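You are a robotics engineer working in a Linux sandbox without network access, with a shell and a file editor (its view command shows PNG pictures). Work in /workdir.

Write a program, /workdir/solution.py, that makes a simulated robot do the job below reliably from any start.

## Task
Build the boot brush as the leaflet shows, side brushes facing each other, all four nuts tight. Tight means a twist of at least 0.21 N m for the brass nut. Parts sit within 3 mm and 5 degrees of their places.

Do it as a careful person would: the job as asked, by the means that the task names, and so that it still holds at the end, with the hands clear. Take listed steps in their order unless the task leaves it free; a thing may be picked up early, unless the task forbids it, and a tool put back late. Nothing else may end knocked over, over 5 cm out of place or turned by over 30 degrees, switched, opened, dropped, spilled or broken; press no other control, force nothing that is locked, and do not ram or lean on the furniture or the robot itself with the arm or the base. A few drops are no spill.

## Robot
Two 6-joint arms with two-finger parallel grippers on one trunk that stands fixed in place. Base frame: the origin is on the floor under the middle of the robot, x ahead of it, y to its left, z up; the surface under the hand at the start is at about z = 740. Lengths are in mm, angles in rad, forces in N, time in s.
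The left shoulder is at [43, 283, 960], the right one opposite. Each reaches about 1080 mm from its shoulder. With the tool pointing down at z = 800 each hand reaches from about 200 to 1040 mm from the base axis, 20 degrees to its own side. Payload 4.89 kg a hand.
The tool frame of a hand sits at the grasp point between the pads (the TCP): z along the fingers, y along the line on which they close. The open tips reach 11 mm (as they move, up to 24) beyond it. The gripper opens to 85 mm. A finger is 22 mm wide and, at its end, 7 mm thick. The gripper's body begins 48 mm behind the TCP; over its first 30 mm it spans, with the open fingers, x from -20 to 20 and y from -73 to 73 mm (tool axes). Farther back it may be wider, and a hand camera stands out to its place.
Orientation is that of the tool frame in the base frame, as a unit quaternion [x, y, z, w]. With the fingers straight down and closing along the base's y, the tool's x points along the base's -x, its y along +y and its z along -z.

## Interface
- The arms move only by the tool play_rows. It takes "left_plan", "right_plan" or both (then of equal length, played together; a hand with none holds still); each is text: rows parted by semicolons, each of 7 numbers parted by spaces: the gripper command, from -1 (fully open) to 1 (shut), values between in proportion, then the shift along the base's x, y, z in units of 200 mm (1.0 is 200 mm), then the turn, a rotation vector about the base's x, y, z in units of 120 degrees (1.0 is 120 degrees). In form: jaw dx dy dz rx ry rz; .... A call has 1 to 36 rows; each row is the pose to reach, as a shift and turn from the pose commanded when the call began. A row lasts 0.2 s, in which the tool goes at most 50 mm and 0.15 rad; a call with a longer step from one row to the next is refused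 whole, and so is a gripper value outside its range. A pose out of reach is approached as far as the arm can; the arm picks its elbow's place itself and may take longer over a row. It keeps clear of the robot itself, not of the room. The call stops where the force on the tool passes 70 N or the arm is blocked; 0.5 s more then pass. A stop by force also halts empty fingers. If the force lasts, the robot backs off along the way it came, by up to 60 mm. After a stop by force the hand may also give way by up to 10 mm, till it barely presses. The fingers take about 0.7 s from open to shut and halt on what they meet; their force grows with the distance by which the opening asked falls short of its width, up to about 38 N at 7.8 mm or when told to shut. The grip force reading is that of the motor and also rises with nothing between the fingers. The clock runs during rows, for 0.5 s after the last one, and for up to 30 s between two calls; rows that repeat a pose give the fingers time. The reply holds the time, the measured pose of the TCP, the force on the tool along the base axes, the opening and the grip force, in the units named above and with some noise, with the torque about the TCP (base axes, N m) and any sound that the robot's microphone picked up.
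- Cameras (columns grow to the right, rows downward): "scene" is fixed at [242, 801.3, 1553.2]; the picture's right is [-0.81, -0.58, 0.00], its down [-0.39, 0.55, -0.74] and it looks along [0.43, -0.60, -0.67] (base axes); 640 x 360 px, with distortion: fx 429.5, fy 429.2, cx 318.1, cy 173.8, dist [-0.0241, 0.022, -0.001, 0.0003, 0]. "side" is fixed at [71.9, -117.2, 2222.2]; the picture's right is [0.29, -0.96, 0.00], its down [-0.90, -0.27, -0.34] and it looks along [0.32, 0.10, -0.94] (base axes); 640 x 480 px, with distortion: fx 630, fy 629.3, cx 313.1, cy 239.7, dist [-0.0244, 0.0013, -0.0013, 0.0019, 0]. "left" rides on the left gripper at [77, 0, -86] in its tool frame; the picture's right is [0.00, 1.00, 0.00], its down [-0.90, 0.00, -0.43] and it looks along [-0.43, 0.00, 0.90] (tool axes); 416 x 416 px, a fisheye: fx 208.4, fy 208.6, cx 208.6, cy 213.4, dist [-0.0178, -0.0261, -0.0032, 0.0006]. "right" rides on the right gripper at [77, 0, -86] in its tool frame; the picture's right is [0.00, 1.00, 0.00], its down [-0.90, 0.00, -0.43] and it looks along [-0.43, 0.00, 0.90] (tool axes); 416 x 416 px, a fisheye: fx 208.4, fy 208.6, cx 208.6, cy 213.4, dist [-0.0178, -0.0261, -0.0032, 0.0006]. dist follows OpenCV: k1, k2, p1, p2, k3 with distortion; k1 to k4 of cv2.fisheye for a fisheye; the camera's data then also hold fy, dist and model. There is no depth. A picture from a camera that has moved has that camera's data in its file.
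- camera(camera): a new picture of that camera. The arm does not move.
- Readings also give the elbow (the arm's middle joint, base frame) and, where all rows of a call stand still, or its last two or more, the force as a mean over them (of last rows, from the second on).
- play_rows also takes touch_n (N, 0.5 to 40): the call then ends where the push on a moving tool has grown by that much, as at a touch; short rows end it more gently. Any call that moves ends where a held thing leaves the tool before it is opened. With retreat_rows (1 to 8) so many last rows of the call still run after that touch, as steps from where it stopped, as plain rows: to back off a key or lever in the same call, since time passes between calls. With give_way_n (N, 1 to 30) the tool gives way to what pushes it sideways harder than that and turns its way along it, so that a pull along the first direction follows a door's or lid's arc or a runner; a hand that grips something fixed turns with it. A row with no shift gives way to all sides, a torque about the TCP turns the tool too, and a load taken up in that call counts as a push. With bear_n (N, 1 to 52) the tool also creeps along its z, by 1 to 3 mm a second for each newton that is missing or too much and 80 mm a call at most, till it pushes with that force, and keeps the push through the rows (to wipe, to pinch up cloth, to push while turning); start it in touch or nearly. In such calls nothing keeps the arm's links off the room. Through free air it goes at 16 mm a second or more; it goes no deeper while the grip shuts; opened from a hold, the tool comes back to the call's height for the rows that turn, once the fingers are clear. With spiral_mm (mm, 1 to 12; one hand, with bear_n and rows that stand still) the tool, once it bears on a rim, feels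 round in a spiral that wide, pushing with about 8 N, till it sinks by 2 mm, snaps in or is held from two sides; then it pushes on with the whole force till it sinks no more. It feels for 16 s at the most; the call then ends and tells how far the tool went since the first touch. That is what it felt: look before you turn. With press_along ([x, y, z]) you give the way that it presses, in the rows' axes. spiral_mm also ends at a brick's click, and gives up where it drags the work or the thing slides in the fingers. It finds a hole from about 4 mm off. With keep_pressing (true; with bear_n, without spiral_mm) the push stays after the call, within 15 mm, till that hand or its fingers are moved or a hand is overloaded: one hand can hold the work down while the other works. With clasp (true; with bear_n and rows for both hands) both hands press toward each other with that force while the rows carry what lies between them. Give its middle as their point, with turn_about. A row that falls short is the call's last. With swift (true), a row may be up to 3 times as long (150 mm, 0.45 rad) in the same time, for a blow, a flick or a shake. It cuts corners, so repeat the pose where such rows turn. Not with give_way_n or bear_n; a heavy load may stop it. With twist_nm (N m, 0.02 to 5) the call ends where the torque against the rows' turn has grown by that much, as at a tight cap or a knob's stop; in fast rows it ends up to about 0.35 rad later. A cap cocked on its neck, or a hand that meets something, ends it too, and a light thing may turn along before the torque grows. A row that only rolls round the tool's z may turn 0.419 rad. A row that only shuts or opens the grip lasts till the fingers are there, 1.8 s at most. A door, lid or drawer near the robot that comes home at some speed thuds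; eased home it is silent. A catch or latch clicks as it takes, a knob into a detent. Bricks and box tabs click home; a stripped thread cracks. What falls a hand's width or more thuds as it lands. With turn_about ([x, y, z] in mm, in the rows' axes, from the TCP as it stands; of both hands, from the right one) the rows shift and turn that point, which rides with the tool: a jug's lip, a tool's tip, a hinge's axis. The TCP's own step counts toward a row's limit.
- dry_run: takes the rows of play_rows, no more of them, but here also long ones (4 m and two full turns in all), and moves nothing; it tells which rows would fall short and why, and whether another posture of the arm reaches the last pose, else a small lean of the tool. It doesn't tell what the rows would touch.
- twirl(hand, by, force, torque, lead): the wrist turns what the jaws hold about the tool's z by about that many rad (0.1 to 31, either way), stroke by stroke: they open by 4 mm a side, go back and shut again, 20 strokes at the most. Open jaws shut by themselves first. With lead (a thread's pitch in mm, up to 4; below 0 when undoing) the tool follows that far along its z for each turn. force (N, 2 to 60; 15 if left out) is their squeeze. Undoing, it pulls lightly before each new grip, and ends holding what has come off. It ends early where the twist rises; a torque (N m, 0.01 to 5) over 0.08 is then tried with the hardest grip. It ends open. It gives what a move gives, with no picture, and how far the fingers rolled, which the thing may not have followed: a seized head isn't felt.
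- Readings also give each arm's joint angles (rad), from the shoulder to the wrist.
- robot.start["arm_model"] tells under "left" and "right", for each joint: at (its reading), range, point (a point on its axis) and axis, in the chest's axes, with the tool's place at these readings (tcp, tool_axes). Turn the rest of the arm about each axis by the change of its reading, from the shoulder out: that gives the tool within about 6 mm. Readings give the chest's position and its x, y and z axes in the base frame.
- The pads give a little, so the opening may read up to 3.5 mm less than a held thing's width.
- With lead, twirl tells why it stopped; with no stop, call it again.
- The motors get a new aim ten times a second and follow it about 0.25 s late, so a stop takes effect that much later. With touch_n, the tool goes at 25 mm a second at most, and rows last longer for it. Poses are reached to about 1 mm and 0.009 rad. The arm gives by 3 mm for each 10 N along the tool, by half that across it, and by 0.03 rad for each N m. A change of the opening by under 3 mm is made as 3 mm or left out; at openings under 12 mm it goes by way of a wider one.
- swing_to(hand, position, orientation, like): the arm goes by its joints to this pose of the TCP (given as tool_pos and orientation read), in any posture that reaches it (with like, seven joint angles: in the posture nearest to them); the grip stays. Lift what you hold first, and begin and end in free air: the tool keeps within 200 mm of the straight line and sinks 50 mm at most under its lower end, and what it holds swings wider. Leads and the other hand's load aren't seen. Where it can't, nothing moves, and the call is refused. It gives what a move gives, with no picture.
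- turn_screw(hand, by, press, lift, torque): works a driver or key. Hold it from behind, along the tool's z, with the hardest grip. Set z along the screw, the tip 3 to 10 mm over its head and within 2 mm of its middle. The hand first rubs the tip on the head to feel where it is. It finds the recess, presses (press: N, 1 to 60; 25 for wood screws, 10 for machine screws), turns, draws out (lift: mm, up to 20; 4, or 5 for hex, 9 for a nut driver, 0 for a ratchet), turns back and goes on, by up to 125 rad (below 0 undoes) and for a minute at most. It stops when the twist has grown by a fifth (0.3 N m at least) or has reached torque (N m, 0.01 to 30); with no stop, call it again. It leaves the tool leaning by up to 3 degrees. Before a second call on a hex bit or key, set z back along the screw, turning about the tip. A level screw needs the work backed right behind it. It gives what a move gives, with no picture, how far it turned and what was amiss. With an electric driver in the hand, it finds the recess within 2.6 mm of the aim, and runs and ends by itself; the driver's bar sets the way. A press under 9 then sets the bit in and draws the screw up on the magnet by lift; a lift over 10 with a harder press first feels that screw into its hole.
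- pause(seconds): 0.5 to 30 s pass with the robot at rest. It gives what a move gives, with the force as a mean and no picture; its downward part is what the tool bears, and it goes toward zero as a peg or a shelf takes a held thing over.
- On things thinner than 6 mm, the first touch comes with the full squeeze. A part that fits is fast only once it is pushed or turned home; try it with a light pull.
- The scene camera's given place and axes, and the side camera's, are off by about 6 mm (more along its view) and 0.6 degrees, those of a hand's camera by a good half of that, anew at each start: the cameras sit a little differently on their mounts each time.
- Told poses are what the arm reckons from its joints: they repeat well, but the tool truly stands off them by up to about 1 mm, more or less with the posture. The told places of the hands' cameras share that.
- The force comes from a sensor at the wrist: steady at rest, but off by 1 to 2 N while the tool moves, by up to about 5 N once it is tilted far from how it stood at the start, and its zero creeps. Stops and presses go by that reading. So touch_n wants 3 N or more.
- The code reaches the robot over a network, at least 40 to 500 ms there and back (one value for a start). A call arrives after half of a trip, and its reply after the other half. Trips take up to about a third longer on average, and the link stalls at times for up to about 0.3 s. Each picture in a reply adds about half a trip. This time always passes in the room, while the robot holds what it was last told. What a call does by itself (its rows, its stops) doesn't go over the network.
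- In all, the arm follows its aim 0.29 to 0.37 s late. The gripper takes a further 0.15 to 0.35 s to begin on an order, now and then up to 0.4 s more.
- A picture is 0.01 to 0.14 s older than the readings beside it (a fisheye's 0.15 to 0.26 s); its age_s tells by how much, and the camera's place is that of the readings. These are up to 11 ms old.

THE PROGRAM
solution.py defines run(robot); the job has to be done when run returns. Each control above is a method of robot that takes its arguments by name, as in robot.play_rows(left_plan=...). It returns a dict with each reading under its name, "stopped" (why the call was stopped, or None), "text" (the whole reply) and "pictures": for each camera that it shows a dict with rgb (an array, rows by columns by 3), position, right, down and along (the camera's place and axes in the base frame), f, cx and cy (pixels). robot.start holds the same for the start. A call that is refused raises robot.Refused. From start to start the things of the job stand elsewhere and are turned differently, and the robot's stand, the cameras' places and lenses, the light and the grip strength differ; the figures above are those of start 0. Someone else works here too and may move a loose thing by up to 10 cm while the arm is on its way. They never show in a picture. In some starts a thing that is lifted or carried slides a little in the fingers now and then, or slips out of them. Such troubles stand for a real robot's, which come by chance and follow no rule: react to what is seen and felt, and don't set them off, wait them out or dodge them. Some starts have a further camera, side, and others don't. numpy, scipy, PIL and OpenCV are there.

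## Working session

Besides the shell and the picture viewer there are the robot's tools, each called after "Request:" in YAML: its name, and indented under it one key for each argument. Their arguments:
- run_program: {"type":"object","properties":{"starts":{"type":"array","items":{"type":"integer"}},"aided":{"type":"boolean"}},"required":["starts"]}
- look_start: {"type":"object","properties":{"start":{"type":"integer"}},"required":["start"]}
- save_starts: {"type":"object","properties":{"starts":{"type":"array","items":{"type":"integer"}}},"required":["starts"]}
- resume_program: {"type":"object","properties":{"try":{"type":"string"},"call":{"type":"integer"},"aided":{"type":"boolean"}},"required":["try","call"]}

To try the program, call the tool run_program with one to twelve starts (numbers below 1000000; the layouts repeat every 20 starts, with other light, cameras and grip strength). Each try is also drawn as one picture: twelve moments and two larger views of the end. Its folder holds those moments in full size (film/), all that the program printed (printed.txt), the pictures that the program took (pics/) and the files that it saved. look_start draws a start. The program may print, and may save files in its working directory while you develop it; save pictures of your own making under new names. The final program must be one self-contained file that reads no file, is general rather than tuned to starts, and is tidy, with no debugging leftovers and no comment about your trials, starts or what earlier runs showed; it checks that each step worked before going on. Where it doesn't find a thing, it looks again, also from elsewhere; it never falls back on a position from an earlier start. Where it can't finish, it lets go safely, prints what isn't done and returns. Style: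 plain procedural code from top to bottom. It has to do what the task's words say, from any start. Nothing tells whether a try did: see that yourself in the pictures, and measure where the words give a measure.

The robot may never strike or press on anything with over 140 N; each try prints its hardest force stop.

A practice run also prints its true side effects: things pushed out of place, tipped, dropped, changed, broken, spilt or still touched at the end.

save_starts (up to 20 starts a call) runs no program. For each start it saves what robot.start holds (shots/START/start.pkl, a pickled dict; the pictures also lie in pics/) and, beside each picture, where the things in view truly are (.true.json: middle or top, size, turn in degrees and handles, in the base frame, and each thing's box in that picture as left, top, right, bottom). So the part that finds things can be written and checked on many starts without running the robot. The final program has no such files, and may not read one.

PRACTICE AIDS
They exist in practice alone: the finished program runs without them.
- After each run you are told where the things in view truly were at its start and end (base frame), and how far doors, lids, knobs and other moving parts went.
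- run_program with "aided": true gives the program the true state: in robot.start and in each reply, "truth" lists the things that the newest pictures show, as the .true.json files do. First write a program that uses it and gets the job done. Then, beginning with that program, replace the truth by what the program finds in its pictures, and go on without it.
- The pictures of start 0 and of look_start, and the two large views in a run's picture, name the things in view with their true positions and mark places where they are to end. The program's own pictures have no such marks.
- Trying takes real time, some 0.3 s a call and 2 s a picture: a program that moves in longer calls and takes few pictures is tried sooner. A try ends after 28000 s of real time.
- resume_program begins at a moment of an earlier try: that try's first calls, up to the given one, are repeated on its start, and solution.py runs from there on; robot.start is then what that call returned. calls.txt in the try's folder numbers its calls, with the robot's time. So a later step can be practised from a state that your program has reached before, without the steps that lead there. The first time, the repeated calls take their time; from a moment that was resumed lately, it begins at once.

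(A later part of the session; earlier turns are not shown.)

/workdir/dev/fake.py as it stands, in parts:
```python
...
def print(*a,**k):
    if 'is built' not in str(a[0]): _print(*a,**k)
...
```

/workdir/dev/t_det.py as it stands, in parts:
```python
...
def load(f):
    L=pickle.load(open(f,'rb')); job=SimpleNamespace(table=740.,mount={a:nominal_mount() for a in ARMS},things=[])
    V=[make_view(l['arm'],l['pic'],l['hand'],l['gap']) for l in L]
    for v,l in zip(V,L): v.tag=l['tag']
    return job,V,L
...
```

Request:
run_program:
  starts: [44,45,46,47,48,49,50,51,52,53,54,55]

```text
start 44: the program ran to its end; ended at 2000 s after 719 calls; force stops 0; side effects: none; picture: runs/026_start44/film.png
truly, at the start (base frame, mm): boot brush base middle [485.0, -58.0, 817.0], turned -90.0 degrees; sole brush middle [307.0, 169.0, 760.0], turned -51.0 degrees; sole brush middle [602.0, 248.0, 760.0], turned -176.0 degrees; sole brush middle [437.0, 357.0, 760.0], turned 114.0 degrees; heel bar middle [578.0, 144.0, 757.0], turned 73.0 degrees; wooden cheek middle [608.0, -395.0, 792.0], turned -73.0 degrees; side brush middle [415.0, -259.0, 769.0], turned 116.0 degrees; top rail middle [566.0, -509.0, 744.0], turned -99.0 degrees; wooden cheek middle [414.0, 175.0, 792.0], turned -4.0 degrees; side brush middle [521.0, -275.0, 769.0], turned 100.0 degrees; top rail middle [543.0, 525.0, 744.0], turned -164.0 degrees; brass nut middle [632.0, -24.0, 747.0], turned -136.0 degrees; brass nut middle [444.0, -379.0, 747.0], turned 122.0 degrees; brass nut middle [663.0, -237.0, 747.0], turned 131.0 degrees; brass nut middle [623.0, -84.0, 747.0], turned 49.0 degrees; boot brush leaflet middle [820.0, -7.0, 873.0], turned -90.0 degrees
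truly, at the end (base frame, mm): boot brush base middle [484.0, -58.0, 817.0], turned -90.0 degrees; sole brush middle [498.0, -59.0, 784.0], turned -90.0 degrees; sole brush middle [550.0, -58.0, 784.0], turned 90.0 degrees; sole brush middle [446.0, -58.0, 784.0], turned 90.0 degrees; heel bar middle [401.0, -58.0, 781.0], turned 90.0 degrees; wooden cheek middle [497.0, -158.0, 816.0], turned -90.0 degrees; side brush middle [499.0, 21.0, 838.0], turned 90.0 degrees; top rail middle [498.0, -158.0, 873.0], turned -90.0 degrees; wooden cheek middle [499.0, 42.0, 816.0], turned 90.0 degrees; side brush middle [497.0, -136.0, 838.0], turned -90.0 degrees; top rail middle [498.0, 41.0, 873.0], turned 90.0 degrees; brass nut middle [443.0, 42.0, 884.0], turned -158.0 degrees; brass nut middle [443.0, -158.0, 884.0], turned 102.0 degrees; brass nut middle [553.0, -158.0, 884.0], turned 108.0 degrees; brass nut middle [553.0, 42.0, 884.0], turned 26.0 degrees
The boot brush is built and all four nuts are tight.

start 45: the program ran to its end; ended at 1794 s after 741 calls; force stops 0; side effects: none; picture: runs/026_start45/film.png
truly, at the start (base frame, mm): boot brush base middle [575.0, 80.0, 817.0], turned -90.0 degrees; sole brush middle [556.0, 335.0, 760.0], turned -90.0 degrees; sole brush middle [407.0, 171.0, 760.0], turned -53.0 degrees; sole brush middle [429.0, 300.0, 760.0], turned -107.0 degrees; heel bar middle [560.0, 452.0, 757.0], turned 168.0 degrees; wooden cheek middle [564.0, -190.0, 792.0], turned -173.0 degrees; side brush middle [734.0, 169.0, 769.0], turned 15.0 degrees; top rail middle [452.0, -178.0, 744.0], turned -148.0 degrees; wooden cheek middle [626.0, 562.0, 792.0], turned 59.0 degrees; side brush middle [467.0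, -331.0, 769.0], turned -39.0 degrees; top rail middle [670.0, 332.0, 744.0], turned -48.0 degrees; brass nut middle [425.0, -69.0, 747.0], turned 152.0 degrees; brass nut middle [607.0, -373.0, 747.0], turned -5.0 degrees; brass nut middle [685.0, -195.0, 747.0], turned -102.0 degrees; brass nut middle [667.0, -328.0, 747.0], turned 65.0 degrees
truly, at the end (base frame, mm): boot brush base middle [575.0, 80.0, 817.0], turned -90.0 degrees; sole brush middle [641.0, 80.0, 784.0], turned 90.0 degrees; sole brush middle [589.0, 79.0, 784.0], turned -90.0 degrees; sole brush middle [538.0, 80.0, 784.0], turned 90.0 degrees; heel bar middle [492.0, 80.0, 781.0], turned 90.0 degrees; wooden cheek middle [589.0, -20.0, 816.0], turned -90.0 degrees; side brush middle [589.0, 159.0, 838.0], turned 90.0 degrees; top rail middle [590.0, 180.0, 873.0], turned -90.0 degrees; wooden cheek middle [590.0, 180.0, 816.0], turned 90.0 degrees; side brush middle [589.0, 2.0, 838.0], turned -90.0 degrees; top rail middle [589.0, -20.0, 873.0], turned -90.0 degrees; brass nut middle [644.0, 180.0, 884.0], turned 128.0 degrees; brass nut middle [534.0, 180.0, 884.0], turned -31.0 degrees; brass nut middle [534.0, -20.0, 884.0], turned -127.0 degrees; brass nut middle [644.0, -20.0, 884.0], turned 49.0 degrees
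The boot brush is built and all four nuts are tight.

start 46: the program ran to its end; ended at 1812 s after 734 calls; force stops 0; side effects: none; picture: runs/026_start46/film.png
truly, at the start (base frame, mm): boot brush base middle [470.0, 105.0, 817.0], turned -89.0 degrees; sole brush middle [296.0, 178.0, 760.0], turned -149.0 degrees; sole brush middle [462.0, 364.0, 760.0], turned 120.0 degrees; sole brush middle [355.0, 317.0, 760.0], turned -121.0 degrees; heel bar middle [717.0, 404.0, 757.0], turned -57.0 degrees; wooden cheek middle [624.0, -276.0, 792.0], turned 27.0 degrees; side brush middle [587.0, -86.0, 769.0], turned -53.0 degrees; top rail middle [477.0, -393.0, 744.0], turned -79.0 degrees; wooden cheek middle [536.0, 517.0, 792.0], turned -28.0 degrees; side brush middle [397.0, -187.0, 769.0], turned -144.0 degrees; top rail middle [654.0, 241.0, 744.0], turned 17.0 degrees; brass nut middle [498.0, -290.0, 747.0], turned 143.0 degrees; brass nut middle [505.0, -182.0, 747.0], turned -53.0 degrees; brass nut middle [397.0, -103.0, 747.0], turned 94.0 degrees; brass nut middle [655.0, -2.0, 747.0], turned 116.0 degrees; boot brush leaflet middle [814.0, 93.0, 873.0], turned -92.0 degrees
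truly, at the end (base frame, mm): boot brush base middle [469.0, 105.0, 817.0], turned -89.0 degrees; sole brush middle [432.0, 105.0, 784.0], turned 91.0 degrees; sole brush middle [535.0, 105.0, 784.0], turned 91.0 degrees; sole brush middle [483.0, 106.0, 784.0], turned 90.0 degrees; heel bar middle [387.0, 104.0, 781.0], turned -89.0 degrees; wooden cheek middle [482.0, 206.0, 816.0], turned 91.0 degrees; side brush middle [482.0, 184.0, 838.0], turned 91.0 degrees; top rail middle [484.0, 5.0, 873.0], turned -90.0 degrees; wooden cheek middle [483.0, 5.0, 816.0], turned -89.0 degrees; side brush middle [483.0, 27.0, 838.0], turned -89.0 degrees; top rail middle [482.0, 206.0, 873.0], turned 91.0 degrees; brass nut middle [539.0, 6.0, 884.0], turned 122.0 degrees; brass nut middle [537.0, 206.0, 884.0], turned -73.0 degrees; brass nut middle [429.0, 5.0, 884.0], turned 75.0 degrees; brass nut middle [427.0, 205.0, 884.0], turned 95.0 degrees
The boot brush is built and all four nuts are tight.

start 47: the program ran to its end; ended at 2548 s after 1115 calls; force stops 0; side effects: none; picture: runs/026_start47/film.png
truly, at the start (base frame, mm): boot brush base middle [525.0, -70.0, 817.0], turned -90.0 degrees; sole brush middle [683.0, 305.0, 760.0], turned 76.0 degrees; sole brush middle [494.0, 127.0, 760.0], turned -131.0 degrees; sole brush middle [604.0, 146.0, 760.0], turned -67.0 degrees; heel bar middle [732.0, 186.0, 757.0], turned 11.0 degrees; wooden cheek middle [610.0, -371.0, 792.0], turned 84.0 degrees; side brush middle [676.0, -287.0, 769.0], turned -67.0 degrees; top rail middle [662.0, -519.0, 744.0], turned -164.0 degrees; wooden cheek middle [359.0, 117.0, 792.0], turned -163.0 degrees; side brush middle [499.0, -560.0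, 769.0], turned 119.0 degrees; top rail middle [558.0, 415.0, 744.0], turned -53.0 degrees; brass nut middle [444.0, -234.0, 747.0], turned -67.0 degrees; brass nut middle [360.0, -348.0, 747.0], turned 173.0 degrees; brass nut middle [662.0, -86.0, 747.0], turned 114.0 degrees; brass nut middle [482.0, -398.0, 747.0], turned 93.0 degrees; boot brush leaflet middle [872.0, -112.0, 873.0], turned -92.0 degrees
truly, at the end (base frame, mm): boot brush base middle [525.0, -70.0, 817.0], turned -90.0 degrees; sole brush middle [591.0, -70.0, 784.0], turned -90.0 degrees; sole brush middle [539.0, -69.0, 784.0], turned -90.0 degrees; sole brush middle [487.0, -70.0, 784.0], turned -90.0 degrees; heel bar middle [442.0, -70.0, 781.0], turned -90.0 degrees; wooden cheek middle [538.0, 31.0, 816.0], turned 90.0 degrees; side brush middle [539.0, -148.0, 838.0], turned -90.0 degrees; top rail middle [540.0, -169.0, 873.0], turned -90.0 degrees; wooden cheek middle [539.0, -170.0, 816.0], turned -90.0 degrees; side brush middle [538.0, 9.0, 838.0], turned 90.0 degrees; top rail middle [538.0, 31.0, 873.0], turned -89.0 degrees; brass nut middle [483.0, 30.0, 884.0], turned -127.0 degrees; brass nut middle [594.0, -169.0, 884.0], turned 148.0 degrees; brass nut middle [593.0, 31.0, 884.0], turned 91.0 degrees; brass nut middle [484.0, -170.0, 884.0], turned 68.0 degrees
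Looking again: the sole brush slipped out of the left hand.
Looking again: the side brush slipped out of the right hand.
Looking again: the fingers met something on their way down to the nut.
Looking again: the nut slipped out of the right hand.
The boot brush is built and all four nuts are tight.

start 48: the program ran to its end; ended at 1964 s after 761 calls; force stops 0; side effects: none; picture: runs/026_start48/film.png
truly, at the start (base frame, mm): boot brush base middle [682.0, 106.0, 817.0], turned 91.0 degrees; sole brush middle [499.0, 146.0, 760.0], turned -11.0 degrees; sole brush middle [639.0, 422.0, 760.0], turned -169.0 degrees; sole brush middle [747.0, 315.0, 760.0], turned -98.0 degrees; heel bar middle [792.0, 448.0, 757.0], turned -27.0 degrees; wooden cheek middle [765.0, -124.0, 792.0], turned 27.0 degrees; side brush middle [655.0, -97.0, 769.0], turned -165.0 degrees; top rail middle [794.0, -310.0, 744.0], turned -149.0 degrees; wooden cheek middle [709.0, 581.0, 792.0], turned -158.0 degrees; side brush middle [560.0, -187.0, 769.0], turned 2.0 degrees; top rail middle [489.0, 490.0, 744.0], turned 67.0 degrees; brass nut middle [668.0, -193.0, 747.0], turned 25.0 degrees; brass nut middle [475.0, -54.0, 747.0], turned 63.0 degrees; brass nut middle [476.0, -339.0, 747.0], turned 52.0 degrees; brass nut middle [538.0, -10.0, 747.0], turned 165.0 degrees
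truly, at the end (base frame, mm): boot brush base middle [681.0, 106.0, 817.0], turned 91.0 degrees; sole brush middle [615.0, 105.0, 784.0], turned -89.0 degrees; sole brush middle [668.0, 106.0, 784.0], turned 91.0 degrees; sole brush middle [719.0, 106.0, 784.0], turned 91.0 degrees; heel bar middle [764.0, 106.0, 781.0], turned 91.0 degrees; wooden cheek middle [668.0, 5.0, 816.0], turned -89.0 degrees; side brush middle [668.0, 27.0, 838.0], turned -89.0 degrees; top rail middle [669.0, 6.0, 873.0], turned -89.0 degrees; wooden cheek middle [665.0, 205.0, 816.0], turned 91.0 degrees; side brush middle [666.0, 184.0, 838.0], turned 91.0 degrees; top rail middle [666.0, 206.0, 873.0], turned 91.0 degrees; brass nut middle [724.0, 6.0, 884.0], turned 6.0 degrees; brass nut middle [611.0, 205.0, 884.0], turned 30.0 degrees; brass nut middle [614.0, 5.0, 884.0], turned 27.0 degrees; brass nut middle [721.0, 206.0, 884.0], turned 148.0 degrees
Looking again: the side brush slipped out of the left hand.
The boot brush is built and all four nuts are tight.

start 49: the program ran to its end; ended at 2584 s after 1112 calls; force stops 0; side effects: none; picture: runs/026_start49/film.png
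truly, at the start (base frame, mm): boot brush base middle [575.0, 30.0, 817.0], turned -90.0 degrees; sole brush middle [501.0, 403.0, 760.0], turned 179.0 degrees; sole brush middle [719.0, 522.0, 760.0], turned 14.0 degrees; sole brush middle [594.0, 263.0, 760.0], turned -74.0 degrees; heel bar middle [732.0, 251.0, 757.0], turned -121.0 degrees; wooden cheek middle [655.0, -250.0, 792.0], turned 83.0 degrees; side brush middle [651.0, -178.0, 769.0], turned 85.0 degrees; top rail middle [464.0, -213.0, 744.0], turned -145.0 degrees; wooden cheek middle [663.0, 393.0, 792.0], turned 104.0 degrees; side brush middle [515.0, -411.0, 769.0], turned 158.0 degrees; top rail middle [452.0, 237.0, 744.0], turned 140.0 degrees; brass nut middle [722.0, 2.0, 747.0], turned 143.0 degrees; brass nut middle [739.0, -111.0, 747.0], turned 33.0 degrees; brass nut middle [592.0, -313.0, 747.0], turned -112.0 degrees; brass nut middle [390.0, -7.0, 747.0], turned 41.0 degrees; boot brush leaflet middle [899.0, -59.0, 873.0], turned -97.0 degrees
truly, at the end (base frame, mm): boot brush base middle [575.0, 30.0, 817.0], turned -90.0 degrees; sole brush middle [588.0, 29.0, 784.0], turned 90.0 degrees; sole brush middle [537.0, 30.0, 784.0], turned 90.0 degrees; sole brush middle [640.0, 30.0, 784.0], turned -90.0 degrees; heel bar middle [492.0, 31.0, 781.0], turned 90.0 degrees; wooden cheek middle [590.0, 130.0, 816.0], turned 90.0 degrees; side brush middle [590.0, 108.0, 838.0], turned 90.0 degrees; top rail middle [590.0, 130.0, 873.0], turned -90.0 degrees; wooden cheek middle [589.0, -71.0, 816.0], turned -90.0 degrees; side brush middle [589.0, -49.0, 838.0], turned -90.0 degrees; top rail middle [589.0, -70.0, 873.0], turned 90.0 degrees; brass nut middle [644.0, 130.0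, 884.0], turned 103.0 degrees; brass nut middle [534.0, -70.0, 884.0], turned 15.0 degrees; brass nut middle [644.0, -70.0, 884.0], turned -133.0 degrees; brass nut middle [534.0, 130.0, 884.0], turned 20.0 degrees
Looking again: the sole brush slipped out of the left hand.
Looking again: the cheek slipped out of the left hand.
Looking again: the side brush slipped out of the right hand.
Looking again: the nut slipped out of the left hand.
The boot brush is built and all four nuts are tight.

start 50: the program ran to its end; ended at 2006 s after 733 calls; force stops 0; side effects: none; picture: runs/026_start50/film.png
truly, at the start (base frame, mm): boot brush base middle [524.0, -25.0, 817.0], turned -90.0 degrees; sole brush middle [340.0, 159.0, 760.0], turned 77.0 degrees; sole brush middle [353.0, 25.0, 760.0], turned -129.0 degrees; sole brush middle [660.0, 182.0, 760.0], turned -103.0 degrees; heel bar middle [696.0, 308.0, 757.0], turned -134.0 degrees; wooden cheek middle [688.0, -143.0, 792.0], turned 3.0 degrees; side brush middle [589.0, -270.0, 769.0], turned 34.0 degrees; top rail middle [538.0, -440.0, 744.0], turned 129.0 degrees; wooden cheek middle [493.0, 260.0, 792.0], turned -124.0 degrees; side brush middle [662.0, -402.0, 769.0], turned -74.0 degrees; top rail middle [400.0, 440.0, 744.0], turned 14.0 degrees; brass nut middle [333.0, -179.0, 747.0], turned 36.0 degrees; brass nut middle [430.0, -392.0, 747.0], turned 167.0 degrees; brass nut middle [463.0, -286.0, 747.0], turned 6.0 degrees; brass nut middle [744.0, -278.0, 747.0], turned 80.0 degrees; boot brush leaflet middle [843.0, 4.0, 873.0], turned -91.0 degrees
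truly, at the end (base frame, mm): boot brush base middle [524.0, -25.0, 817.0], turned -89.0 degrees; sole brush middle [486.0, -26.0, 784.0], turned 91.0 degrees; sole brush middle [537.0, -25.0, 784.0], turned -89.0 degrees; sole brush middle [590.0, -25.0, 784.0], turned 91.0 degrees; heel bar middle [441.0, -25.0, 781.0], turned 90.0 degrees; wooden cheek middle [538.0, -125.0, 816.0], turned -90.0 degrees; side brush middle [538.0, 53.0, 838.0], turned 91.0 degrees; top rail middle [539.0, -125.0, 873.0], turned 91.0 degrees; wooden cheek middle [537.0, 75.0, 816.0], turned 91.0 degrees; side brush middle [538.0, -104.0, 838.0], turned -90.0 degrees; top rail middle [537.0, 75.0, 873.0], turned -89.0 degrees; brass nut middle [592.0, 75.0, 884.0], turned 15.0 degrees; brass nut middle [484.0, -125.0, 884.0], turned 148.0 degrees; brass nut middle [594.0, -125.0, 884.0], turned -13.0 degrees; brass nut middle [482.0, 75.0, 884.0], turned 58.0 degrees
The boot brush is built and all four nuts are tight.

start 51: the program ran to its end; ended at 2003 s after 767 calls; force stops 0; side effects: none; picture: runs/026_start51/film.png
truly, at the start (base frame, mm): boot brush base middle [567.0, 63.0, 817.0], turned -4.0 degrees; sole brush middle [474.0, 413.0, 760.0], turned -70.0 degrees; sole brush middle [441.0, 233.0, 760.0], turned -161.0 degrees; sole brush middle [635.0, 241.0, 760.0], turned 17.0 degrees; heel bar middle [590.0, 459.0, 757.0], turned -22.0 degrees; wooden cheek middle [550.0, -209.0, 792.0], turned 48.0 degrees; side brush middle [442.0, -327.0, 769.0], turned 108.0 degrees; top rail middle [709.0, -361.0, 744.0], turned -118.0 degrees; wooden cheek middle [743.0, 410.0, 792.0], turned -38.0 degrees; side brush middle [670.0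, -147.0, 769.0], turned -125.0 degrees; top rail middle [494.0, 553.0, 744.0], turned -100.0 degrees; brass nut middle [347.0, 102.0, 747.0], turned -150.0 degrees; brass nut middle [408.0, -146.0, 747.0], turned -53.0 degrees; brass nut middle [364.0, 38.0, 747.0], turned 40.0 degrees; brass nut middle [517.0, -80.0, 747.0], turned -164.0 degrees; boot brush leaflet middle [837.0, 14.0, 873.0], turned -91.0 degrees
truly, at the end (base frame, mm): boot brush base middle [567.0, 63.0, 817.0], turned -4.0 degrees; sole brush middle [564.0, 25.0, 784.0], turned -4.0 degrees; sole brush middle [571.0, 129.0, 784.0], turned 176.0 degrees; sole brush middle [568.0, 77.0, 784.0], turned -4.0 degrees; heel bar middle [561.0, -19.0, 781.0], turned -4.0 degrees; wooden cheek middle [468.0, 84.0, 816.0], turned 176.0 degrees; side brush middle [645.0, 72.0, 838.0], turned -4.0 degrees; top rail middle [468.0, 84.0, 873.0], turned -4.0 degrees; wooden cheek middle [667.0, 70.0, 816.0], turned -4.0 degrees; side brush middle [489.0, 83.0, 838.0], turned 176.0 degrees; top rail middle [668.0, 70.0, 873.0], turned 176.0 degrees; brass nut middle [465.0, 29.0, 884.0], turned -180.0 degrees; brass nut middle [664.0, 16.0, 884.0], turned -85.0 degrees; brass nut middle [472.0, 139.0, 884.0], turned 9.0 degrees; brass nut middle [671.0, 125.0, 884.0], turned -107.0 degrees
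Looking again: the fingers did not close on the sole brush.
The boot brush is built and all four nuts are tight.

start 52: the program ran to its end; ended at 2443 s after 964 calls; force stops 0; side effects: none; picture: runs/026_start52/film.png
truly, at the start (base frame, mm): boot brush base middle [503.0, 27.0, 817.0], turned -83.0 degrees; sole brush middle [502.0, 223.0, 760.0], turned -151.0 degrees; sole brush middle [409.0, 418.0, 760.0], turned -177.0 degrees; sole brush middle [368.0, 306.0, 760.0], turned 128.0 degrees; heel bar middle [673.0, 158.0, 757.0], turned 93.0 degrees; wooden cheek middle [630.0, -500.0, 792.0], turned -99.0 degrees; side brush middle [547.0, -191.0, 769.0], turned 73.0 degrees; top rail middle [651.0, -407.0, 744.0], turned -78.0 degrees; wooden cheek middle [582.0, 338.0, 792.0], turned 113.0 degrees; side brush middle [592.0, -313.0, 769.0], turned -90.0 degrees; top rail middle [599.0, 473.0, 744.0], turned -144.0 degrees; brass nut middle [444.0, -305.0, 747.0], turned 127.0 degrees; brass nut middle [359.0, -208.0, 747.0], turned -95.0 degrees; brass nut middle [768.0, -307.0, 747.0], turned -83.0 degrees; brass nut middle [441.0, -160.0, 747.0], turned -166.0 degrees
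truly, at the end (base frame, mm): boot brush base middle [502.0, 26.0, 817.0], turned -83.0 degrees; sole brush middle [464.0, 21.0, 784.0], turned 97.0 degrees; sole brush middle [515.0, 28.0, 784.0], turned 97.0 degrees; sole brush middle [567.0, 34.0, 784.0], turned 97.0 degrees; heel bar middle [419.0, 16.0, 781.0], turned 97.0 degrees; wooden cheek middle [527.0, -71.0, 816.0], turned -83.0 degrees; side brush middle [505.0, 106.0, 838.0], turned 97.0 degrees; top rail middle [527.0, -71.0, 873.0], turned -83.0 degrees; wooden cheek middle [503.0, 128.0, 816.0], turned 97.0 degrees; side brush middle [524.0, -50.0, 838.0], turned -83.0 degrees; top rail middle [503.0, 127.0, 873.0], turned -83.0 degrees; brass nut middle [582.0, -64.0, 884.0], turned 116.0 degrees; brass nut middle [473.0, -78.0, 884.0], turned -110.0 degrees; brass nut middle [558.0, 134.0, 884.0], turned -93.0 degrees; brass nut middle [449.0, 121.0, 884.0], turned -178.0 degrees
Looking again: the side brush slipped out of the right hand.
Looking again: the fingers did not close on the top rail.
Looking again: the top rail slipped out of the left hand.
The boot brush is built and all four nuts are tight.

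start 53: the program ran to its end; ended at 1934 s after 753 calls; force stops 0; side effects: none; picture: runs/026_start53/film.png
truly, at the start (base frame, mm): boot brush base middle [671.0, -66.0, 817.0], turned -92.0 degrees; sole brush middle [733.0, 197.0, 760.0], turned -79.0 degrees; sole brush middle [552.0, 252.0, 760.0], turned -133.0 degrees; sole brush middle [497.0, 58.0, 760.0], turned 45.0 degrees; heel bar middle [605.0, 146.0, 757.0], turned 12.0 degrees; wooden cheek middle [626.0, -372.0, 792.0], turned 154.0 degrees; side brush middle [771.0, -271.0, 769.0], turned 38.0 degrees; top rail middle [790.0, -375.0, 744.0], turned -73.0 degrees; wooden cheek middle [895.0, 209.0, 792.0], turned -109.0 degrees; side brush middle [560.0, -248.0, 769.0], turned 61.0 degrees; top rail middle [859.0, 346.0, 744.0], turned -87.0 degrees; brass nut middle [831.0, -46.0, 747.0], turned 115.0 degrees; brass nut middle [510.0, -99.0, 747.0], turned 180.0 degrees; brass nut middle [781.0, -545.0, 747.0], turned -28.0 degrees; brass nut middle [849.0, -192.0, 747.0], turned -94.0 degrees
truly, at the end (base frame, mm): boot brush base middle [670.0, -66.0, 817.0], turned -91.0 degrees; sole brush middle [736.0, -68.0, 784.0], turned -91.0 degrees; sole brush middle [632.0, -65.0, 784.0], turned 89.0 degrees; sole brush middle [684.0, -66.0, 784.0], turned 89.0 degrees; heel bar middle [587.0, -64.0, 781.0], turned -91.0 degrees; wooden cheek middle [682.0, -167.0, 816.0], turned -91.0 degrees; side brush middle [685.0, 11.0, 838.0], turned 89.0 degrees; top rail middle [682.0, -167.0, 873.0], turned -91.0 degrees; wooden cheek middle [685.0, 32.0, 816.0], turned 89.0 degrees; side brush middle [682.0, -145.0, 838.0], turned -91.0 degrees; top rail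 middle [686.0, 33.0, 873.0], turned -91.0 degrees; brass nut middle [741.0, 32.0, 884.0], turned 88.0 degrees; brass nut middle [627.0, -165.0, 884.0], turned 152.0 degrees; brass nut middle [737.0, -168.0, 884.0], turned -55.0 degrees; brass nut middle [632.0, 35.0, 884.0], turned -121.0 degrees
The boot brush is built and all four nuts are tight.

start 54: the program ran to its end; ended at 1937 s after 759 calls; force stops 0; side effects: none; picture: runs/026_start54/film.png
truly, at the start (base frame, mm): boot brush base middle [656.0, 63.0, 817.0], turned -100.0 degrees; sole brush middle [541.0, 281.0, 760.0], turned -125.0 degrees; sole brush middle [540.0, 520.0, 760.0], turned 28.0 degrees; sole brush middle [715.0, 311.0, 760.0], turned -43.0 degrees; heel bar middle [841.0, 133.0, 757.0], turned 119.0 degrees; wooden cheek middle [726.0, -273.0, 792.0], turned 73.0 degrees; side brush middle [835.0, 0.0, 769.0], turned 101.0 degrees; top rail middle [732.0, -122.0, 744.0], turned -91.0 degrees; wooden cheek middle [700.0, 434.0, 792.0], turned 92.0 degrees; side brush middle [724.0, -361.0, 769.0], turned 174.0 degrees; top rail middle [710.0, 485.0, 744.0], turned -90.0 degrees; brass nut middle [491.0, 24.0, 747.0], turned 27.0 degrees; brass nut middle [583.0, -291.0, 747.0], turned -151.0 degrees; brass nut middle [737.0, -201.0, 747.0], turned 83.0 degrees; brass nut middle [549.0, -125.0, 747.0], turned -161.0 degrees
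truly, at the end (base frame, mm): boot brush base middle [656.0, 63.0, 817.0], turned -101.0 degrees; sole brush middle [721.0, 51.0, 784.0], turned 79.0 degrees; sole brush middle [669.0, 61.0, 784.0], turned -101.0 degrees; sole brush middle [619.0, 70.0, 784.0], turned -101.0 degrees; heel bar middle [575.0, 78.0, 781.0], turned 80.0 degrees; wooden cheek middle [651.0, -37.0, 816.0], turned -100.0 degrees; side brush middle [686.0, 138.0, 838.0], turned 80.0 degrees; top rail middle [651.0, -37.0, 873.0], turned -100.0 degrees; wooden cheek middle [689.0, 159.0, 816.0], turned 80.0 degrees; side brush middle [655.0, -16.0, 838.0], turned -100.0 degrees; top rail middle [689.0, 159.0, 873.0], turned -101.0 degrees; brass nut middle [634.0, 169.0, 884.0], turned -5.0 degrees; brass nut middle [597.0, -28.0, 884.0], turned 173.0 degrees; brass nut middle [705.0, -48.0, 884.0], turned 44.0 degrees; brass nut middle [742.0, 149.0, 884.0], turned 164.0 degrees
The boot brush is built and all four nuts are tight.

start 55: the program ran to its end; ended at 2376 s after 998 calls; force stops 0; side effects: none; picture: runs/026_start55/film.png
truly, at the start (base frame, mm): boot brush base middle [689.0, 55.0, 817.0], turned -177.0 degrees; sole brush middle [456.0, 332.0, 760.0], turned 80.0 degrees; sole brush middle [596.0, 243.0, 760.0], turned 82.0 degrees; sole brush middle [692.0, 247.0, 760.0], turned -83.0 degrees; heel bar middle [477.0, 184.0, 757.0], turned 76.0 degrees; wooden cheek middle [814.0, -285.0, 792.0], turned -137.0 degrees; side brush middle [568.0, -161.0, 769.0], turned 45.0 degrees; top rail middle [543.0, -379.0, 744.0], turned 53.0 degrees; wooden cheek middle [624.0, 402.0, 792.0], turned 94.0 degrees; side brush middle [712.0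, -120.0, 769.0], turned 179.0 degrees; top rail middle [649.0, 536.0, 744.0], turned -129.0 degrees; brass nut middle [498.0, 73.0, 747.0], turned 86.0 degrees; brass nut middle [521.0, -76.0, 747.0], turned 89.0 degrees; brass nut middle [515.0, -1.0, 747.0], turned 89.0 degrees; brass nut middle [691.0, -207.0, 747.0], turned -19.0 degrees; boot brush leaflet middle [940.0, 70.0, 873.0], turned -89.0 degrees
truly, at the end (base frame, mm): boot brush base middle [688.0, 55.0, 817.0], turned -177.0 degrees; sole brush middle [689.0, 41.0, 784.0], turned 3.0 degrees; sole brush middle [692.0, -11.0, 784.0], turned 3.0 degrees; sole brush middle [687.0, 93.0, 784.0], turned 3.0 degrees; heel bar middle [683.0, 138.0, 781.0], turned 3.0 degrees; wooden cheek middle [789.0, 46.0, 816.0], turned 3.0 degrees; side brush middle [768.0, 44.0, 838.0], turned 3.0 degrees; top rail middle [590.0, 36.0, 873.0], turned -177.0 degrees; wooden cheek middle [589.0, 35.0, 816.0], turned -177.0 degrees; side brush middle [610.0, 37.0, 838.0], turned -177.0 degrees; top rail middle [789.0, 46.0, 873.0], turned -177.0 degrees; brass nut middle [786.0, 101.0, 884.0], turned 54.0 degrees; brass nut middle [586.0, 90.0, 884.0], turned 72.0 degrees; brass nut middle [792.0, -9.0, 884.0], turned 69.0 degrees; brass nut middle [592.0, -19.0, 884.0], turned -39.0 degrees
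Looking again: the cheek slipped out of the right hand.
Looking again: the cheek slipped out of the left hand.
Looking again: the cheek slipped out of the left hand.
Looking again: the left hand did not get through: stopped in row 1 (left hand): the held thing left the tool; the commanded pose is now the measured one.
Looking again: the top rail slipped out of the right hand.
Looking again: the fingers did not close on the nut.
The boot brush is built and all four nuts are tight.
```

View /workdir/runs/026_start55/film.png

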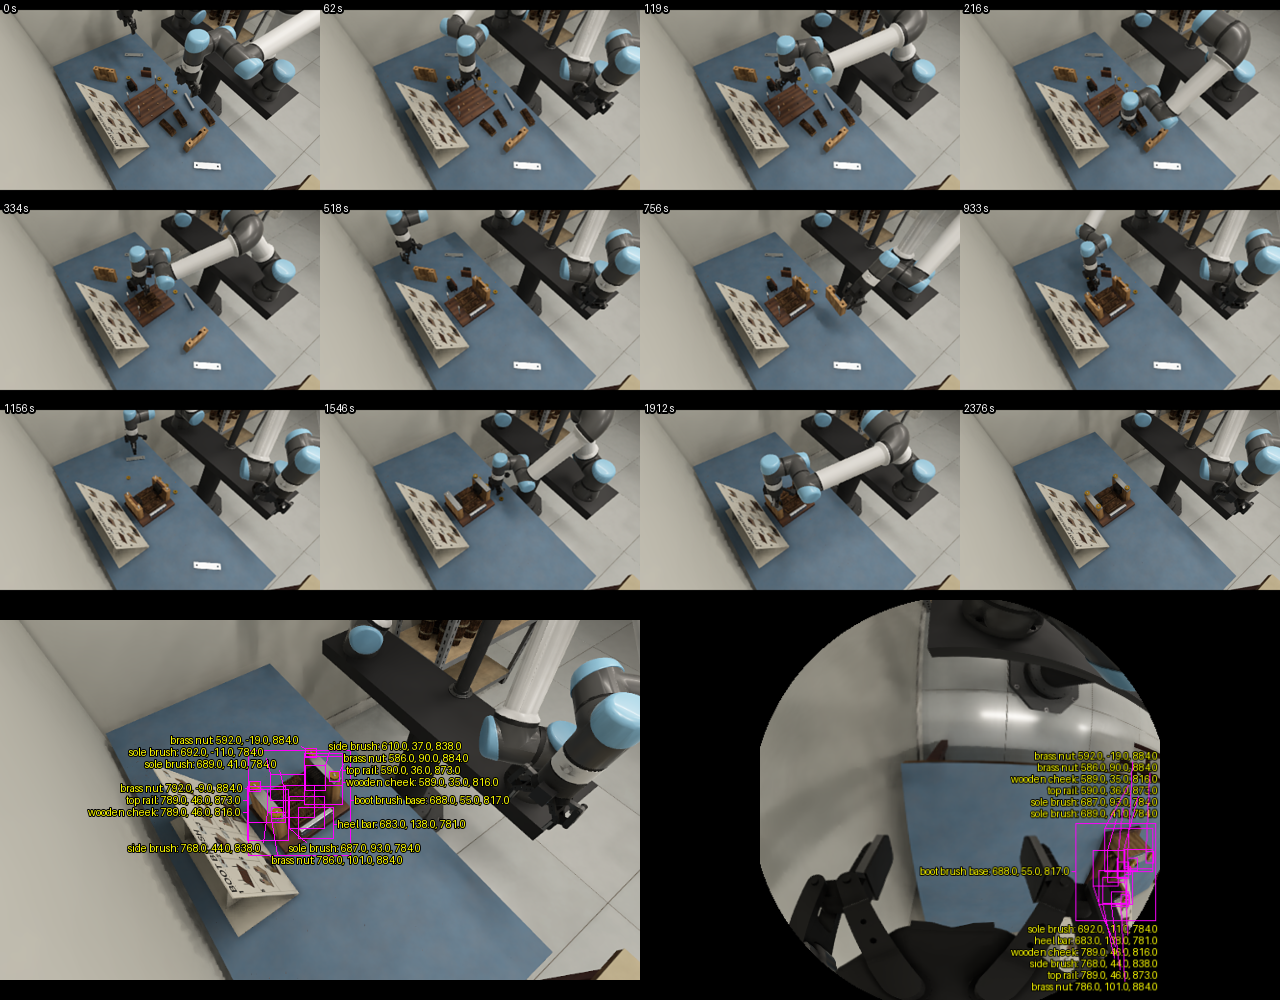

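```bash
cd /workdir; ls runs/026_start55 runs/026_start55/film; ls runs/026_start55/pics | wc -l; ls runs/026_start55/pics | head -8; cat runs/026_start55/printed.txt; du -sh runs; df -h /workdir | tail -1
```

```text
runs/026_start55:
calls.txt
film
film.png
pics
printed.txt
solution.py

runs/026_start55/film:
00_0s.png
01_62s.png
02_119s.png
03_216s.png
04_334s.png
05_518s.png
06_756s.png
07_933s.png
08_1156s.png
09_1546s.png
10_1912s.png
11_2376s.png
466
000_left.json
000_left.png
000_right.json
000_right.png
000_scene.json
000_scene.png
000_side.json
000_side.png
Looking again: the cheek slipped out of the right hand.
Looking again: the cheek slipped out of the left hand.
Looking again: the cheek slipped out of the left hand.
Looking again: the left hand did not get through: stopped in row 1 (left hand): the held thing left the tool; the commanded pose is now the measured one.
Looking again: the top rail slipped out of the right hand.
Looking again: the fingers did not close on the nut.
The boot brush is built and all four nuts are tight.
8.0G	runs
/dev/vda        252G  9.6G   72G  12% /
```

```bash
cd /workdir && ls runs/026_start55/pics | grep png | tr '\n' ' ' | cut -c1-1500; echo; grep -n camera runs/026_start55/calls.txt | awk '{printf "%s:%s ", NR, $2}' | cut -c1-1600; cat runs/026_start55/pics/050_*.json | head -c 900
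```

```text
000_left.png 000_right.png 000_scene.png 000_side.png 008_left.png 011_left.png 013_left.png 016_left.png 018_left.png 021_left.png 024_right.png 027_right.png 029_right.png 032_right.png 034_right.png 037_right.png 041_right.png 044_right.png 046_right.png 049_right.png 051_right.png 054_right.png 061_left.png 064_left.png 066_left.png 069_left.png 071_left.png 074_left.png 078_left.png 080_left.png 083_left.png 091_left.png 096_left.png 098_left.png 1016_right.png 1018_right.png 101_left.png 1025_right.png 1029_right.png 1031_right.png 1033_right.png 1037_right.png 107_left.png 126_left.png 128_left.png 131_left.png 139_left.png 143_left.png 145_left.png 148_left.png 153_left.png 178_left.png 180_left.png 182_left.png 189_left.png 193_left.png 195_left.png 198_left.png 203_left.png 224_left.png 226_left.png 228_left.png 237_left.png 241_left.png 243_left.png 245_left.png 251_left.png 280_left.png 282_left.png 284_left.png 291_left.png 296_left.png 298_left.png 300_left.png 304_left.png 338_right.png 340_right.png 342_right.png 358_left.png 360_left.png 362_left.png 364_left.png 366_left.png 368_left.png 372_right.png 374_right.png 376_right.png 378_right.png 380_right.png 382_right.png 388_left.png 390_left.png 392_left.png 394_left.png 396_left.png 399_left.png 401_left.png 403_left.png 410_left.png 417_left.png 419_left.png 421_left.png 423_left.png 425_left.png 427_left.png 430_right.png 433_right.png 435_right.png 437_right.png 439_right.png 441_right.png 446_left.png 4

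1:9.9 2:13.1 3:15.8 4:18.5 5:21.4 6:24.1 7:28.7 8:31.8 9:34.5 10:37.2 11:40.2 12:42.9 13:63.0 14:67.1 15:71.5 16:74.0 17:78.5 18:82.8 19:98.9 20:103.0 21:107.3 22:109.8 23:114.4 24:118.7 25:135.4 26:137.6 27:139.5 28:151.4 29:160.1 30:162.4 31:164.5 32:173.8 33:200.4 34:202.5 35:204.4 36:216.0 37:224.3 38:226.7 39:228.8 40:238.1 41:272.8 42:274.9 43:276.8 44:287.0 45:295.3 46:297.6 47:299.7 48:309.0 49:338.6 50:340.7 51:342.6 52:355.5 53:363.5 54:365.8 55:367.9 56:377.1 57:415.1 58:417.2 59:419.1 60:430.3 61:438.8 62:441.1 63:443.2 64:446.9 65:517.9 66:520.0 67:521.9 68:558.1 69:561.2 70:563.9 71:566.6 72:569.5 73:572.3 74:576.8 75:579.9 76:582.6 77:585.3 78:588.2 79:590.9 80:610.0 81:614.1 82:617.2 83:620.4 84:624.5 85:631.7 86:633.8 87:635.7 88:645.5 89:656.5 90:659.7 91:662.4 92:665.1 93:668.0 94:670.7 95:675.2 96:678.3 97:681.0 98:683.7 99:686.7 100:689.4 101:707.7 102:711.8 103:714.9 104:718.3 105:722.4 106:767.1 107:770.2 108:772.9 109:775.6 110:778.6 111:781.3 112:785.8 113:788.9 114:791.6 115:794.3 116:797.2 117:799.9 118:818.3 119:822.4 120:825.5 121:828.6 122:832.7 123:838.8 124:840.9 125:842.8 126:852.6 127:859.9 128:862.0 129:865.7 130:917.1 131:919.2 132:921.1 133:933.5 134:940.2 135:942.5 136:944.6 137:949.4 138:984.7 139:986.8 140:988.7 141:998.5 142:1005.6 143:1007.7 144:1012.4 145:1050.5 146:1052.6 147:1054.5 148:1064.6 149:1080.9 150:1084.0 151:1086.7 152:1089.4 153:1092.3 154:1095.0 155:1099.5 156:1102.7 157:1105.4 158:1108.1 159:1111.0 160:1113.7 161:1126.2 162:1130.3 163:1133.5 164:1136.6 165:1140.7 166:1149.0 167:1151.1 168:1153.0 169:1163.5 170:1173.7cat: 'runs/026_start55/pics/050_*.json': No such file or directory
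```

```bash
cd /workdir && cat > dev/pv2.py <<'E'
import sys,glob,cv2,numpy as np,os
d=sys.argv[1]; ids=[int(a) for a in sys.argv[2].split(',')]; sc=float(sys.argv[3]) if len(sys.argv)>3 else .75; cols=int(sys.argv[4]) if len(sys.argv)>4 else 4
ims=[]
for i in ids:
    f=glob.glob('/workdir/runs/%s/pics/%03d_*.png'%(d,i))[0]; im=cv2.resize(cv2.imread(f),None,fx=sc,fy=sc,interpolation=cv2.INTER_AREA if sc<1 else cv2.INTER_CUBIC)
    cv2.putText(im,os.path.basename(f)[:-4],(2,14),0,.5,(0,255,255),1); ims.append(im)
while len(ims)%cols: ims.append(ims[0]*0)
cv2.imwrite('/workdir/dev/m.png',np.vstack([np.hstack(ims[k:k+cols]) for k in range(0,len(ims),cols)]))
E
ls runs/026_start55/pics | grep png | sort -n | awk -F_ '$1>330 && $1<560' | tr '\n' ' '; python3 dev/pv2.py 026_start55 342,380,392,403,410,437,448,452 0.8 2>&1 | tail -1
```

```text
338_right.png 340_right.png 342_right.png 358_left.png 360_left.png 362_left.png 364_left.png 366_left.png 368_left.png 372_right.png 374_right.png 376_right.png 378_right.png 380_right.png 382_right.png 388_left.png 390_left.png 392_left.png 394_left.png 396_left.png 399_left.png 401_left.png 403_left.png 410_left.png 417_left.png 419_left.png 421_left.png 423_left.png 425_left.png 427_left.png 430_right.png 433_right.png 435_right.png 437_right.png 439_right.png 441_right.png 446_left.png 448_left.png 451_left.png 453_left.png 455_left.png 472_left.png 474_left.png 476_left.png 478_left.png 480_left.png 482_left.png 485_right.png 487_right.png 489_right.png 491_right.png 494_right.png 496_right.png 501_left.png 503_left.png 505_left.png 507_left.png 509_left.png 512_left.png 515_left.png 517_left.png 523_left.png 527_left.png 529_left.png 533_left.png IndexError: list index out of range
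```

```bash
cd /workdir && python3 dev/pv2.py 026_start55 342,380,392,403,410,441,448,453,482,496,503,517 0.8; sed -n '343,357p;411,416p;456,471p' runs/026_start55/calls.txt | tr '\n' ';'
```

```text
343 610.0 s camera;344 614.1 s play_rows;345 614.1 s camera;346 617.2 s play_rows;347 617.2 s camera;348 620.3 s play_rows;349 620.4 s camera;350 624.4 s play_rows;351 624.5 s camera;352 627.2 s play_rows;353 631.6 s play_rows;354 631.7 s camera;355 633.7 s play_rows;356 633.8 s camera;357 635.6 s play_rows;411 741.4 s play_rows;412 742.6 s play_rows;413 744.7 s play_rows;414 746.2 s play_rows;415 750.8 s play_rows;416 755.6 s play_rows;456 828.5 s play_rows;457 828.6 s camera;458 832.7 s play_rows;459 832.7 s camera;460 835.5 s play_rows;461 838.7 s play_rows;462 838.8 s camera;463 840.8 s play_rows;464 840.9 s camera;465 842.7 s play_rows;466 842.8 s camera;467 844.6 s play_rows;468 845.6 s play_rows;469 849.8 s play_rows;470 850.9 s play_rows;471 852.5 s play_rows;
```

View /workdir/dev/m.png

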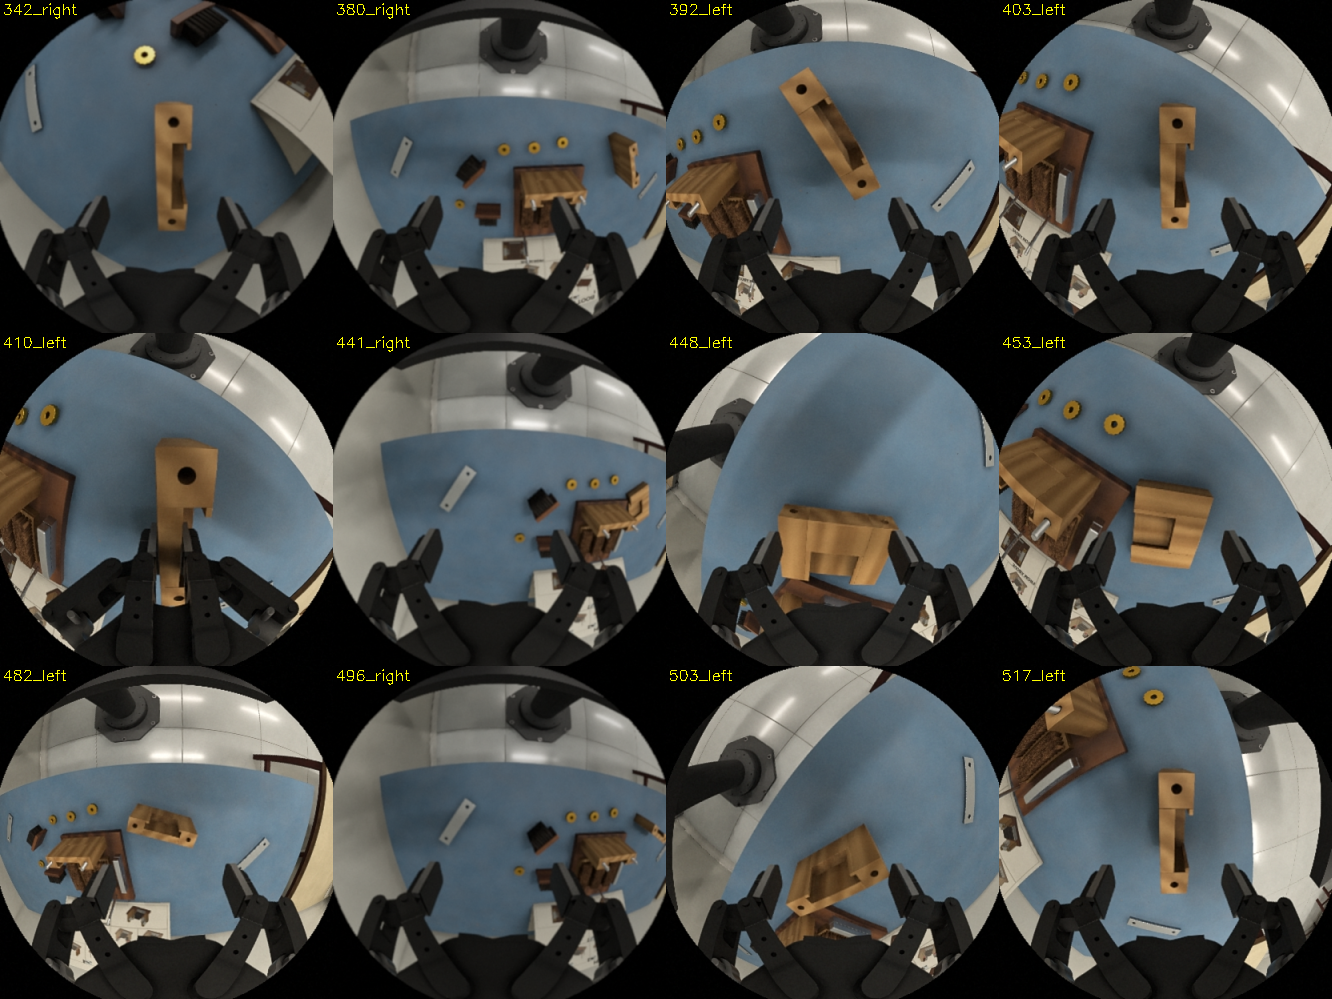

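```bash
cd /workdir && awk '($2>521 && $2<559) || ($2>635 && $2<657) || ($2>722 && $2<768) || ($2>1054 && $2<1081)' runs/026_start55/calls.txt | tr '\n' ';' | sed 's/ s play_rows//g'; echo; cat dev/slips.py | head -40
```

```text
299 521.8;300 521.9 s camera;301 524.1;302 525.1;303 529.3;304 530.5;305 531.9;306 533.2;307 534.8;308 539.8;309 544.5;310 546.5;311 549.1;312 551.0;313 555.8;314 558.0;315 558.1 s camera;357 635.6;358 635.7 s camera;359 637.8;360 638.7;361 642.9;362 644.1;363 645.5;364 645.5 s camera;365 647.2;366 649.0;367 650.9;368 652.9;369 653.9;370 656.5;371 656.5 s camera;406 722.3;407 722.4 s camera;408 728.8;409 733.6;410 737.2;411 741.4;412 742.6;413 744.7;414 746.2;415 750.8;416 755.6;417 757.7;418 758.3;419 761.1;420 763.1;421 764.0;422 767.0;423 767.1 s camera;596 1054.5;597 1054.5 s camera;598 1056.1;599 1057.1;600 1061.2;601 1062.4;602 1064.5;603 1064.6 s camera;604 1066.2;605 1068.8;606 1070.5;607 1072.3;608 1074.2;609 1076.2;610 1078.6;611 1080.8;612 1080.9 s camera;
import re,sys,glob,numpy as np
np.set_printoptions(suppress=True,precision=1)
for s in sys.argv[1:]:
    d=sorted(glob.glob('/workdir/runs/*_start%s'%s))[-1]; last=None; n=0; out=[]
    for l in open(d+'/printed.txt'):
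        if 'PICK' in l: kind=' '.join(l.split('PICK')[1].split('[')[0].split()[1:]); last=None; n+=1
        m=re.search(r'\[ *(\d+)\]   true \[(.*)\] tilt (\S+)',l)
        if m:
            v=np.array([float(q) for q in m.group(2).split()]+[float(m.group(3))])
            if last is not None and abs(v-last).max()>1.9: out.append('%s@%s %s->%s'%(kind,m.group(1),last,v))
            last=v
        if 'slipped' in l: out.append(l.strip())
    print(s,n,'picks'); [print('   ',o) for o in out]
```

```bash
cd /workdir && cat > dev/seq.py <<'E'
import sys,glob,os,json,numpy as np
d=sys.argv[1]
fs=sorted((f for f in glob.glob('/workdir/runs/%s/pics/*.json'%d) if not os.path.basename(f).startswith('000')),key=lambda f:int(os.path.basename(f).split('_')[0]))
out=[];last=None
for f in fs:
    j=json.load(open(f)); p=j.get('position') or j['camera']['position']; n=os.path.basename(f)[:-5]
    out.append((n,p))
# a survey begins with the left hand high at y about 450
k=0
for i,(n,p) in enumerate(out):
    if 'left' in n and abs(p[2]-1141)<6 and abs(p[1]-450)<6 and p[0]<420: print('survey at',n,'after',[q for q,_ in out[max(0,i-3):i]],'then',[q for q,_ in out[i+1:i+18]][::2])
E
for s in 47 51 52 55; do echo $s; python3 dev/seq.py 026_start$s; done
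```

```text
47
survey at 007_left after [] then ['010_left', '015_left', '020_left', '026_right', '031_right', '036_right', '041_right', '046_right', '051_right']
survey at 203_left after ['185_left', '187_left', '195_left'] then ['205_left', '209_left', '213_left', '219_right', '223_right', '227_right', '235_left', '240_left', '263_left']
survey at 527_left after ['510_right', '512_right', '519_right'] then ['529_left', '533_left', '537_left', '543_right', '547_right', '551_right', '557_right', '561_right', '588_left']
survey at 970_left after ['929_right', '957_right', '959_right'] then ['972_left', '976_left', '980_left', '985_right', '989_right', '993_right', '999_right', '1003_right', '1008_right']
survey at 1027_left after ['1008_right', '1010_right', '1019_right'] then ['1029_left', '1033_left', '1037_left', '1042_right', '1046_right', '1050_right', '1056_right', '1060_right', '1086_left']
51
survey at 006_left after [] then ['009_left', '014_left', '019_left', '025_right', '030_right', '035_right', '040_right', '045_right', '050_right']
survey at 095_left after ['074_left', '076_left', '079_left'] then ['098_left', '102_left', '107_left', '113_right', '117_right', '122_right', '130_left', '135_left', '142_left']
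52
survey at 007_left after [] then ['010_left', '015_left', '020_left', '026_right', '031_right', '036_right', '041_right', '046_right', '051_right']
survey at 485_left after ['468_right', '470_right', '476_right'] then ['487_left', '492_left', '496_left', '501_right', '505_right', '509_right', '516_right', '520_right', '543_right']
survey at 666_left after ['649_left', '651_left', '653_left'] then ['668_left', '672_left', '676_left', '682_right', '686_right', '690_right', '697_left', '701_left', '706_left']
survey at 725_left after ['708_left', '710_left', '718_left'] then ['727_left', '731_left', '735_left', '740_right', '744_right', '748_right', '756_left', '760_left', '766_left']
55
survey at 008_left after [] then ['011_left', '016_left', '021_left', '027_right', '032_right', '037_right', '044_right', '049_right', '054_right']
survey at 358_left after ['338_right', '340_right', '342_right'] then ['360_left', '364_left', '368_left', '374_right', '378_right', '382_right', '390_left', '394_left', '399_left']
survey at 417_left after ['401_left', '403_left', '410_left'] then ['419_left', '423_left', '427_left', '433_right', '437_right', '441_right', '448_left', '453_left', '472_left']
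survey at 472_left after ['451_left', '453_left', '455_left'] then ['474_left', '478_left', '482_left', '487_right', '491_right', '496_right', '503_left', '507_left', '512_left']
survey at 667_left after ['650_right', '652_right', '658_right'] then ['669_left', '673_left', '677_left', '683_right', '687_right', '691_right', '697_right', '701_right', '707_right']
survey at 866_left after ['818_right', '850_left', '852_left'] then ['868_left', '872_left', '876_left', '881_right', '885_right', '889_right', '896_left', '900_left', '908_right']
```

```bash
cd /workdir && python3 dev/pv2.py 026_start51 74,79,135,142 0.8 && cp dev/m.png /tmp/r1.png && python3 dev/pv2.py 026_start52 649,653,701,710 0.8 && cp dev/m.png /tmp/r2.png && python3 dev/pv2.py 026_start47 957,959,1003,1010 0.8 && cp dev/m.png /tmp/r3.png && python3 dev/pv2.py 026_start55 850,852,896,900 0.8 && python3 -c "
import cv2,numpy as np
cv2.imwrite('dev/m.png',np.vstack([cv2.imread(f) for f in ('/tmp/r1.png','/tmp/r2.png','/tmp/r3.png','dev/m.png')]))"
```

```text
(no output)
```

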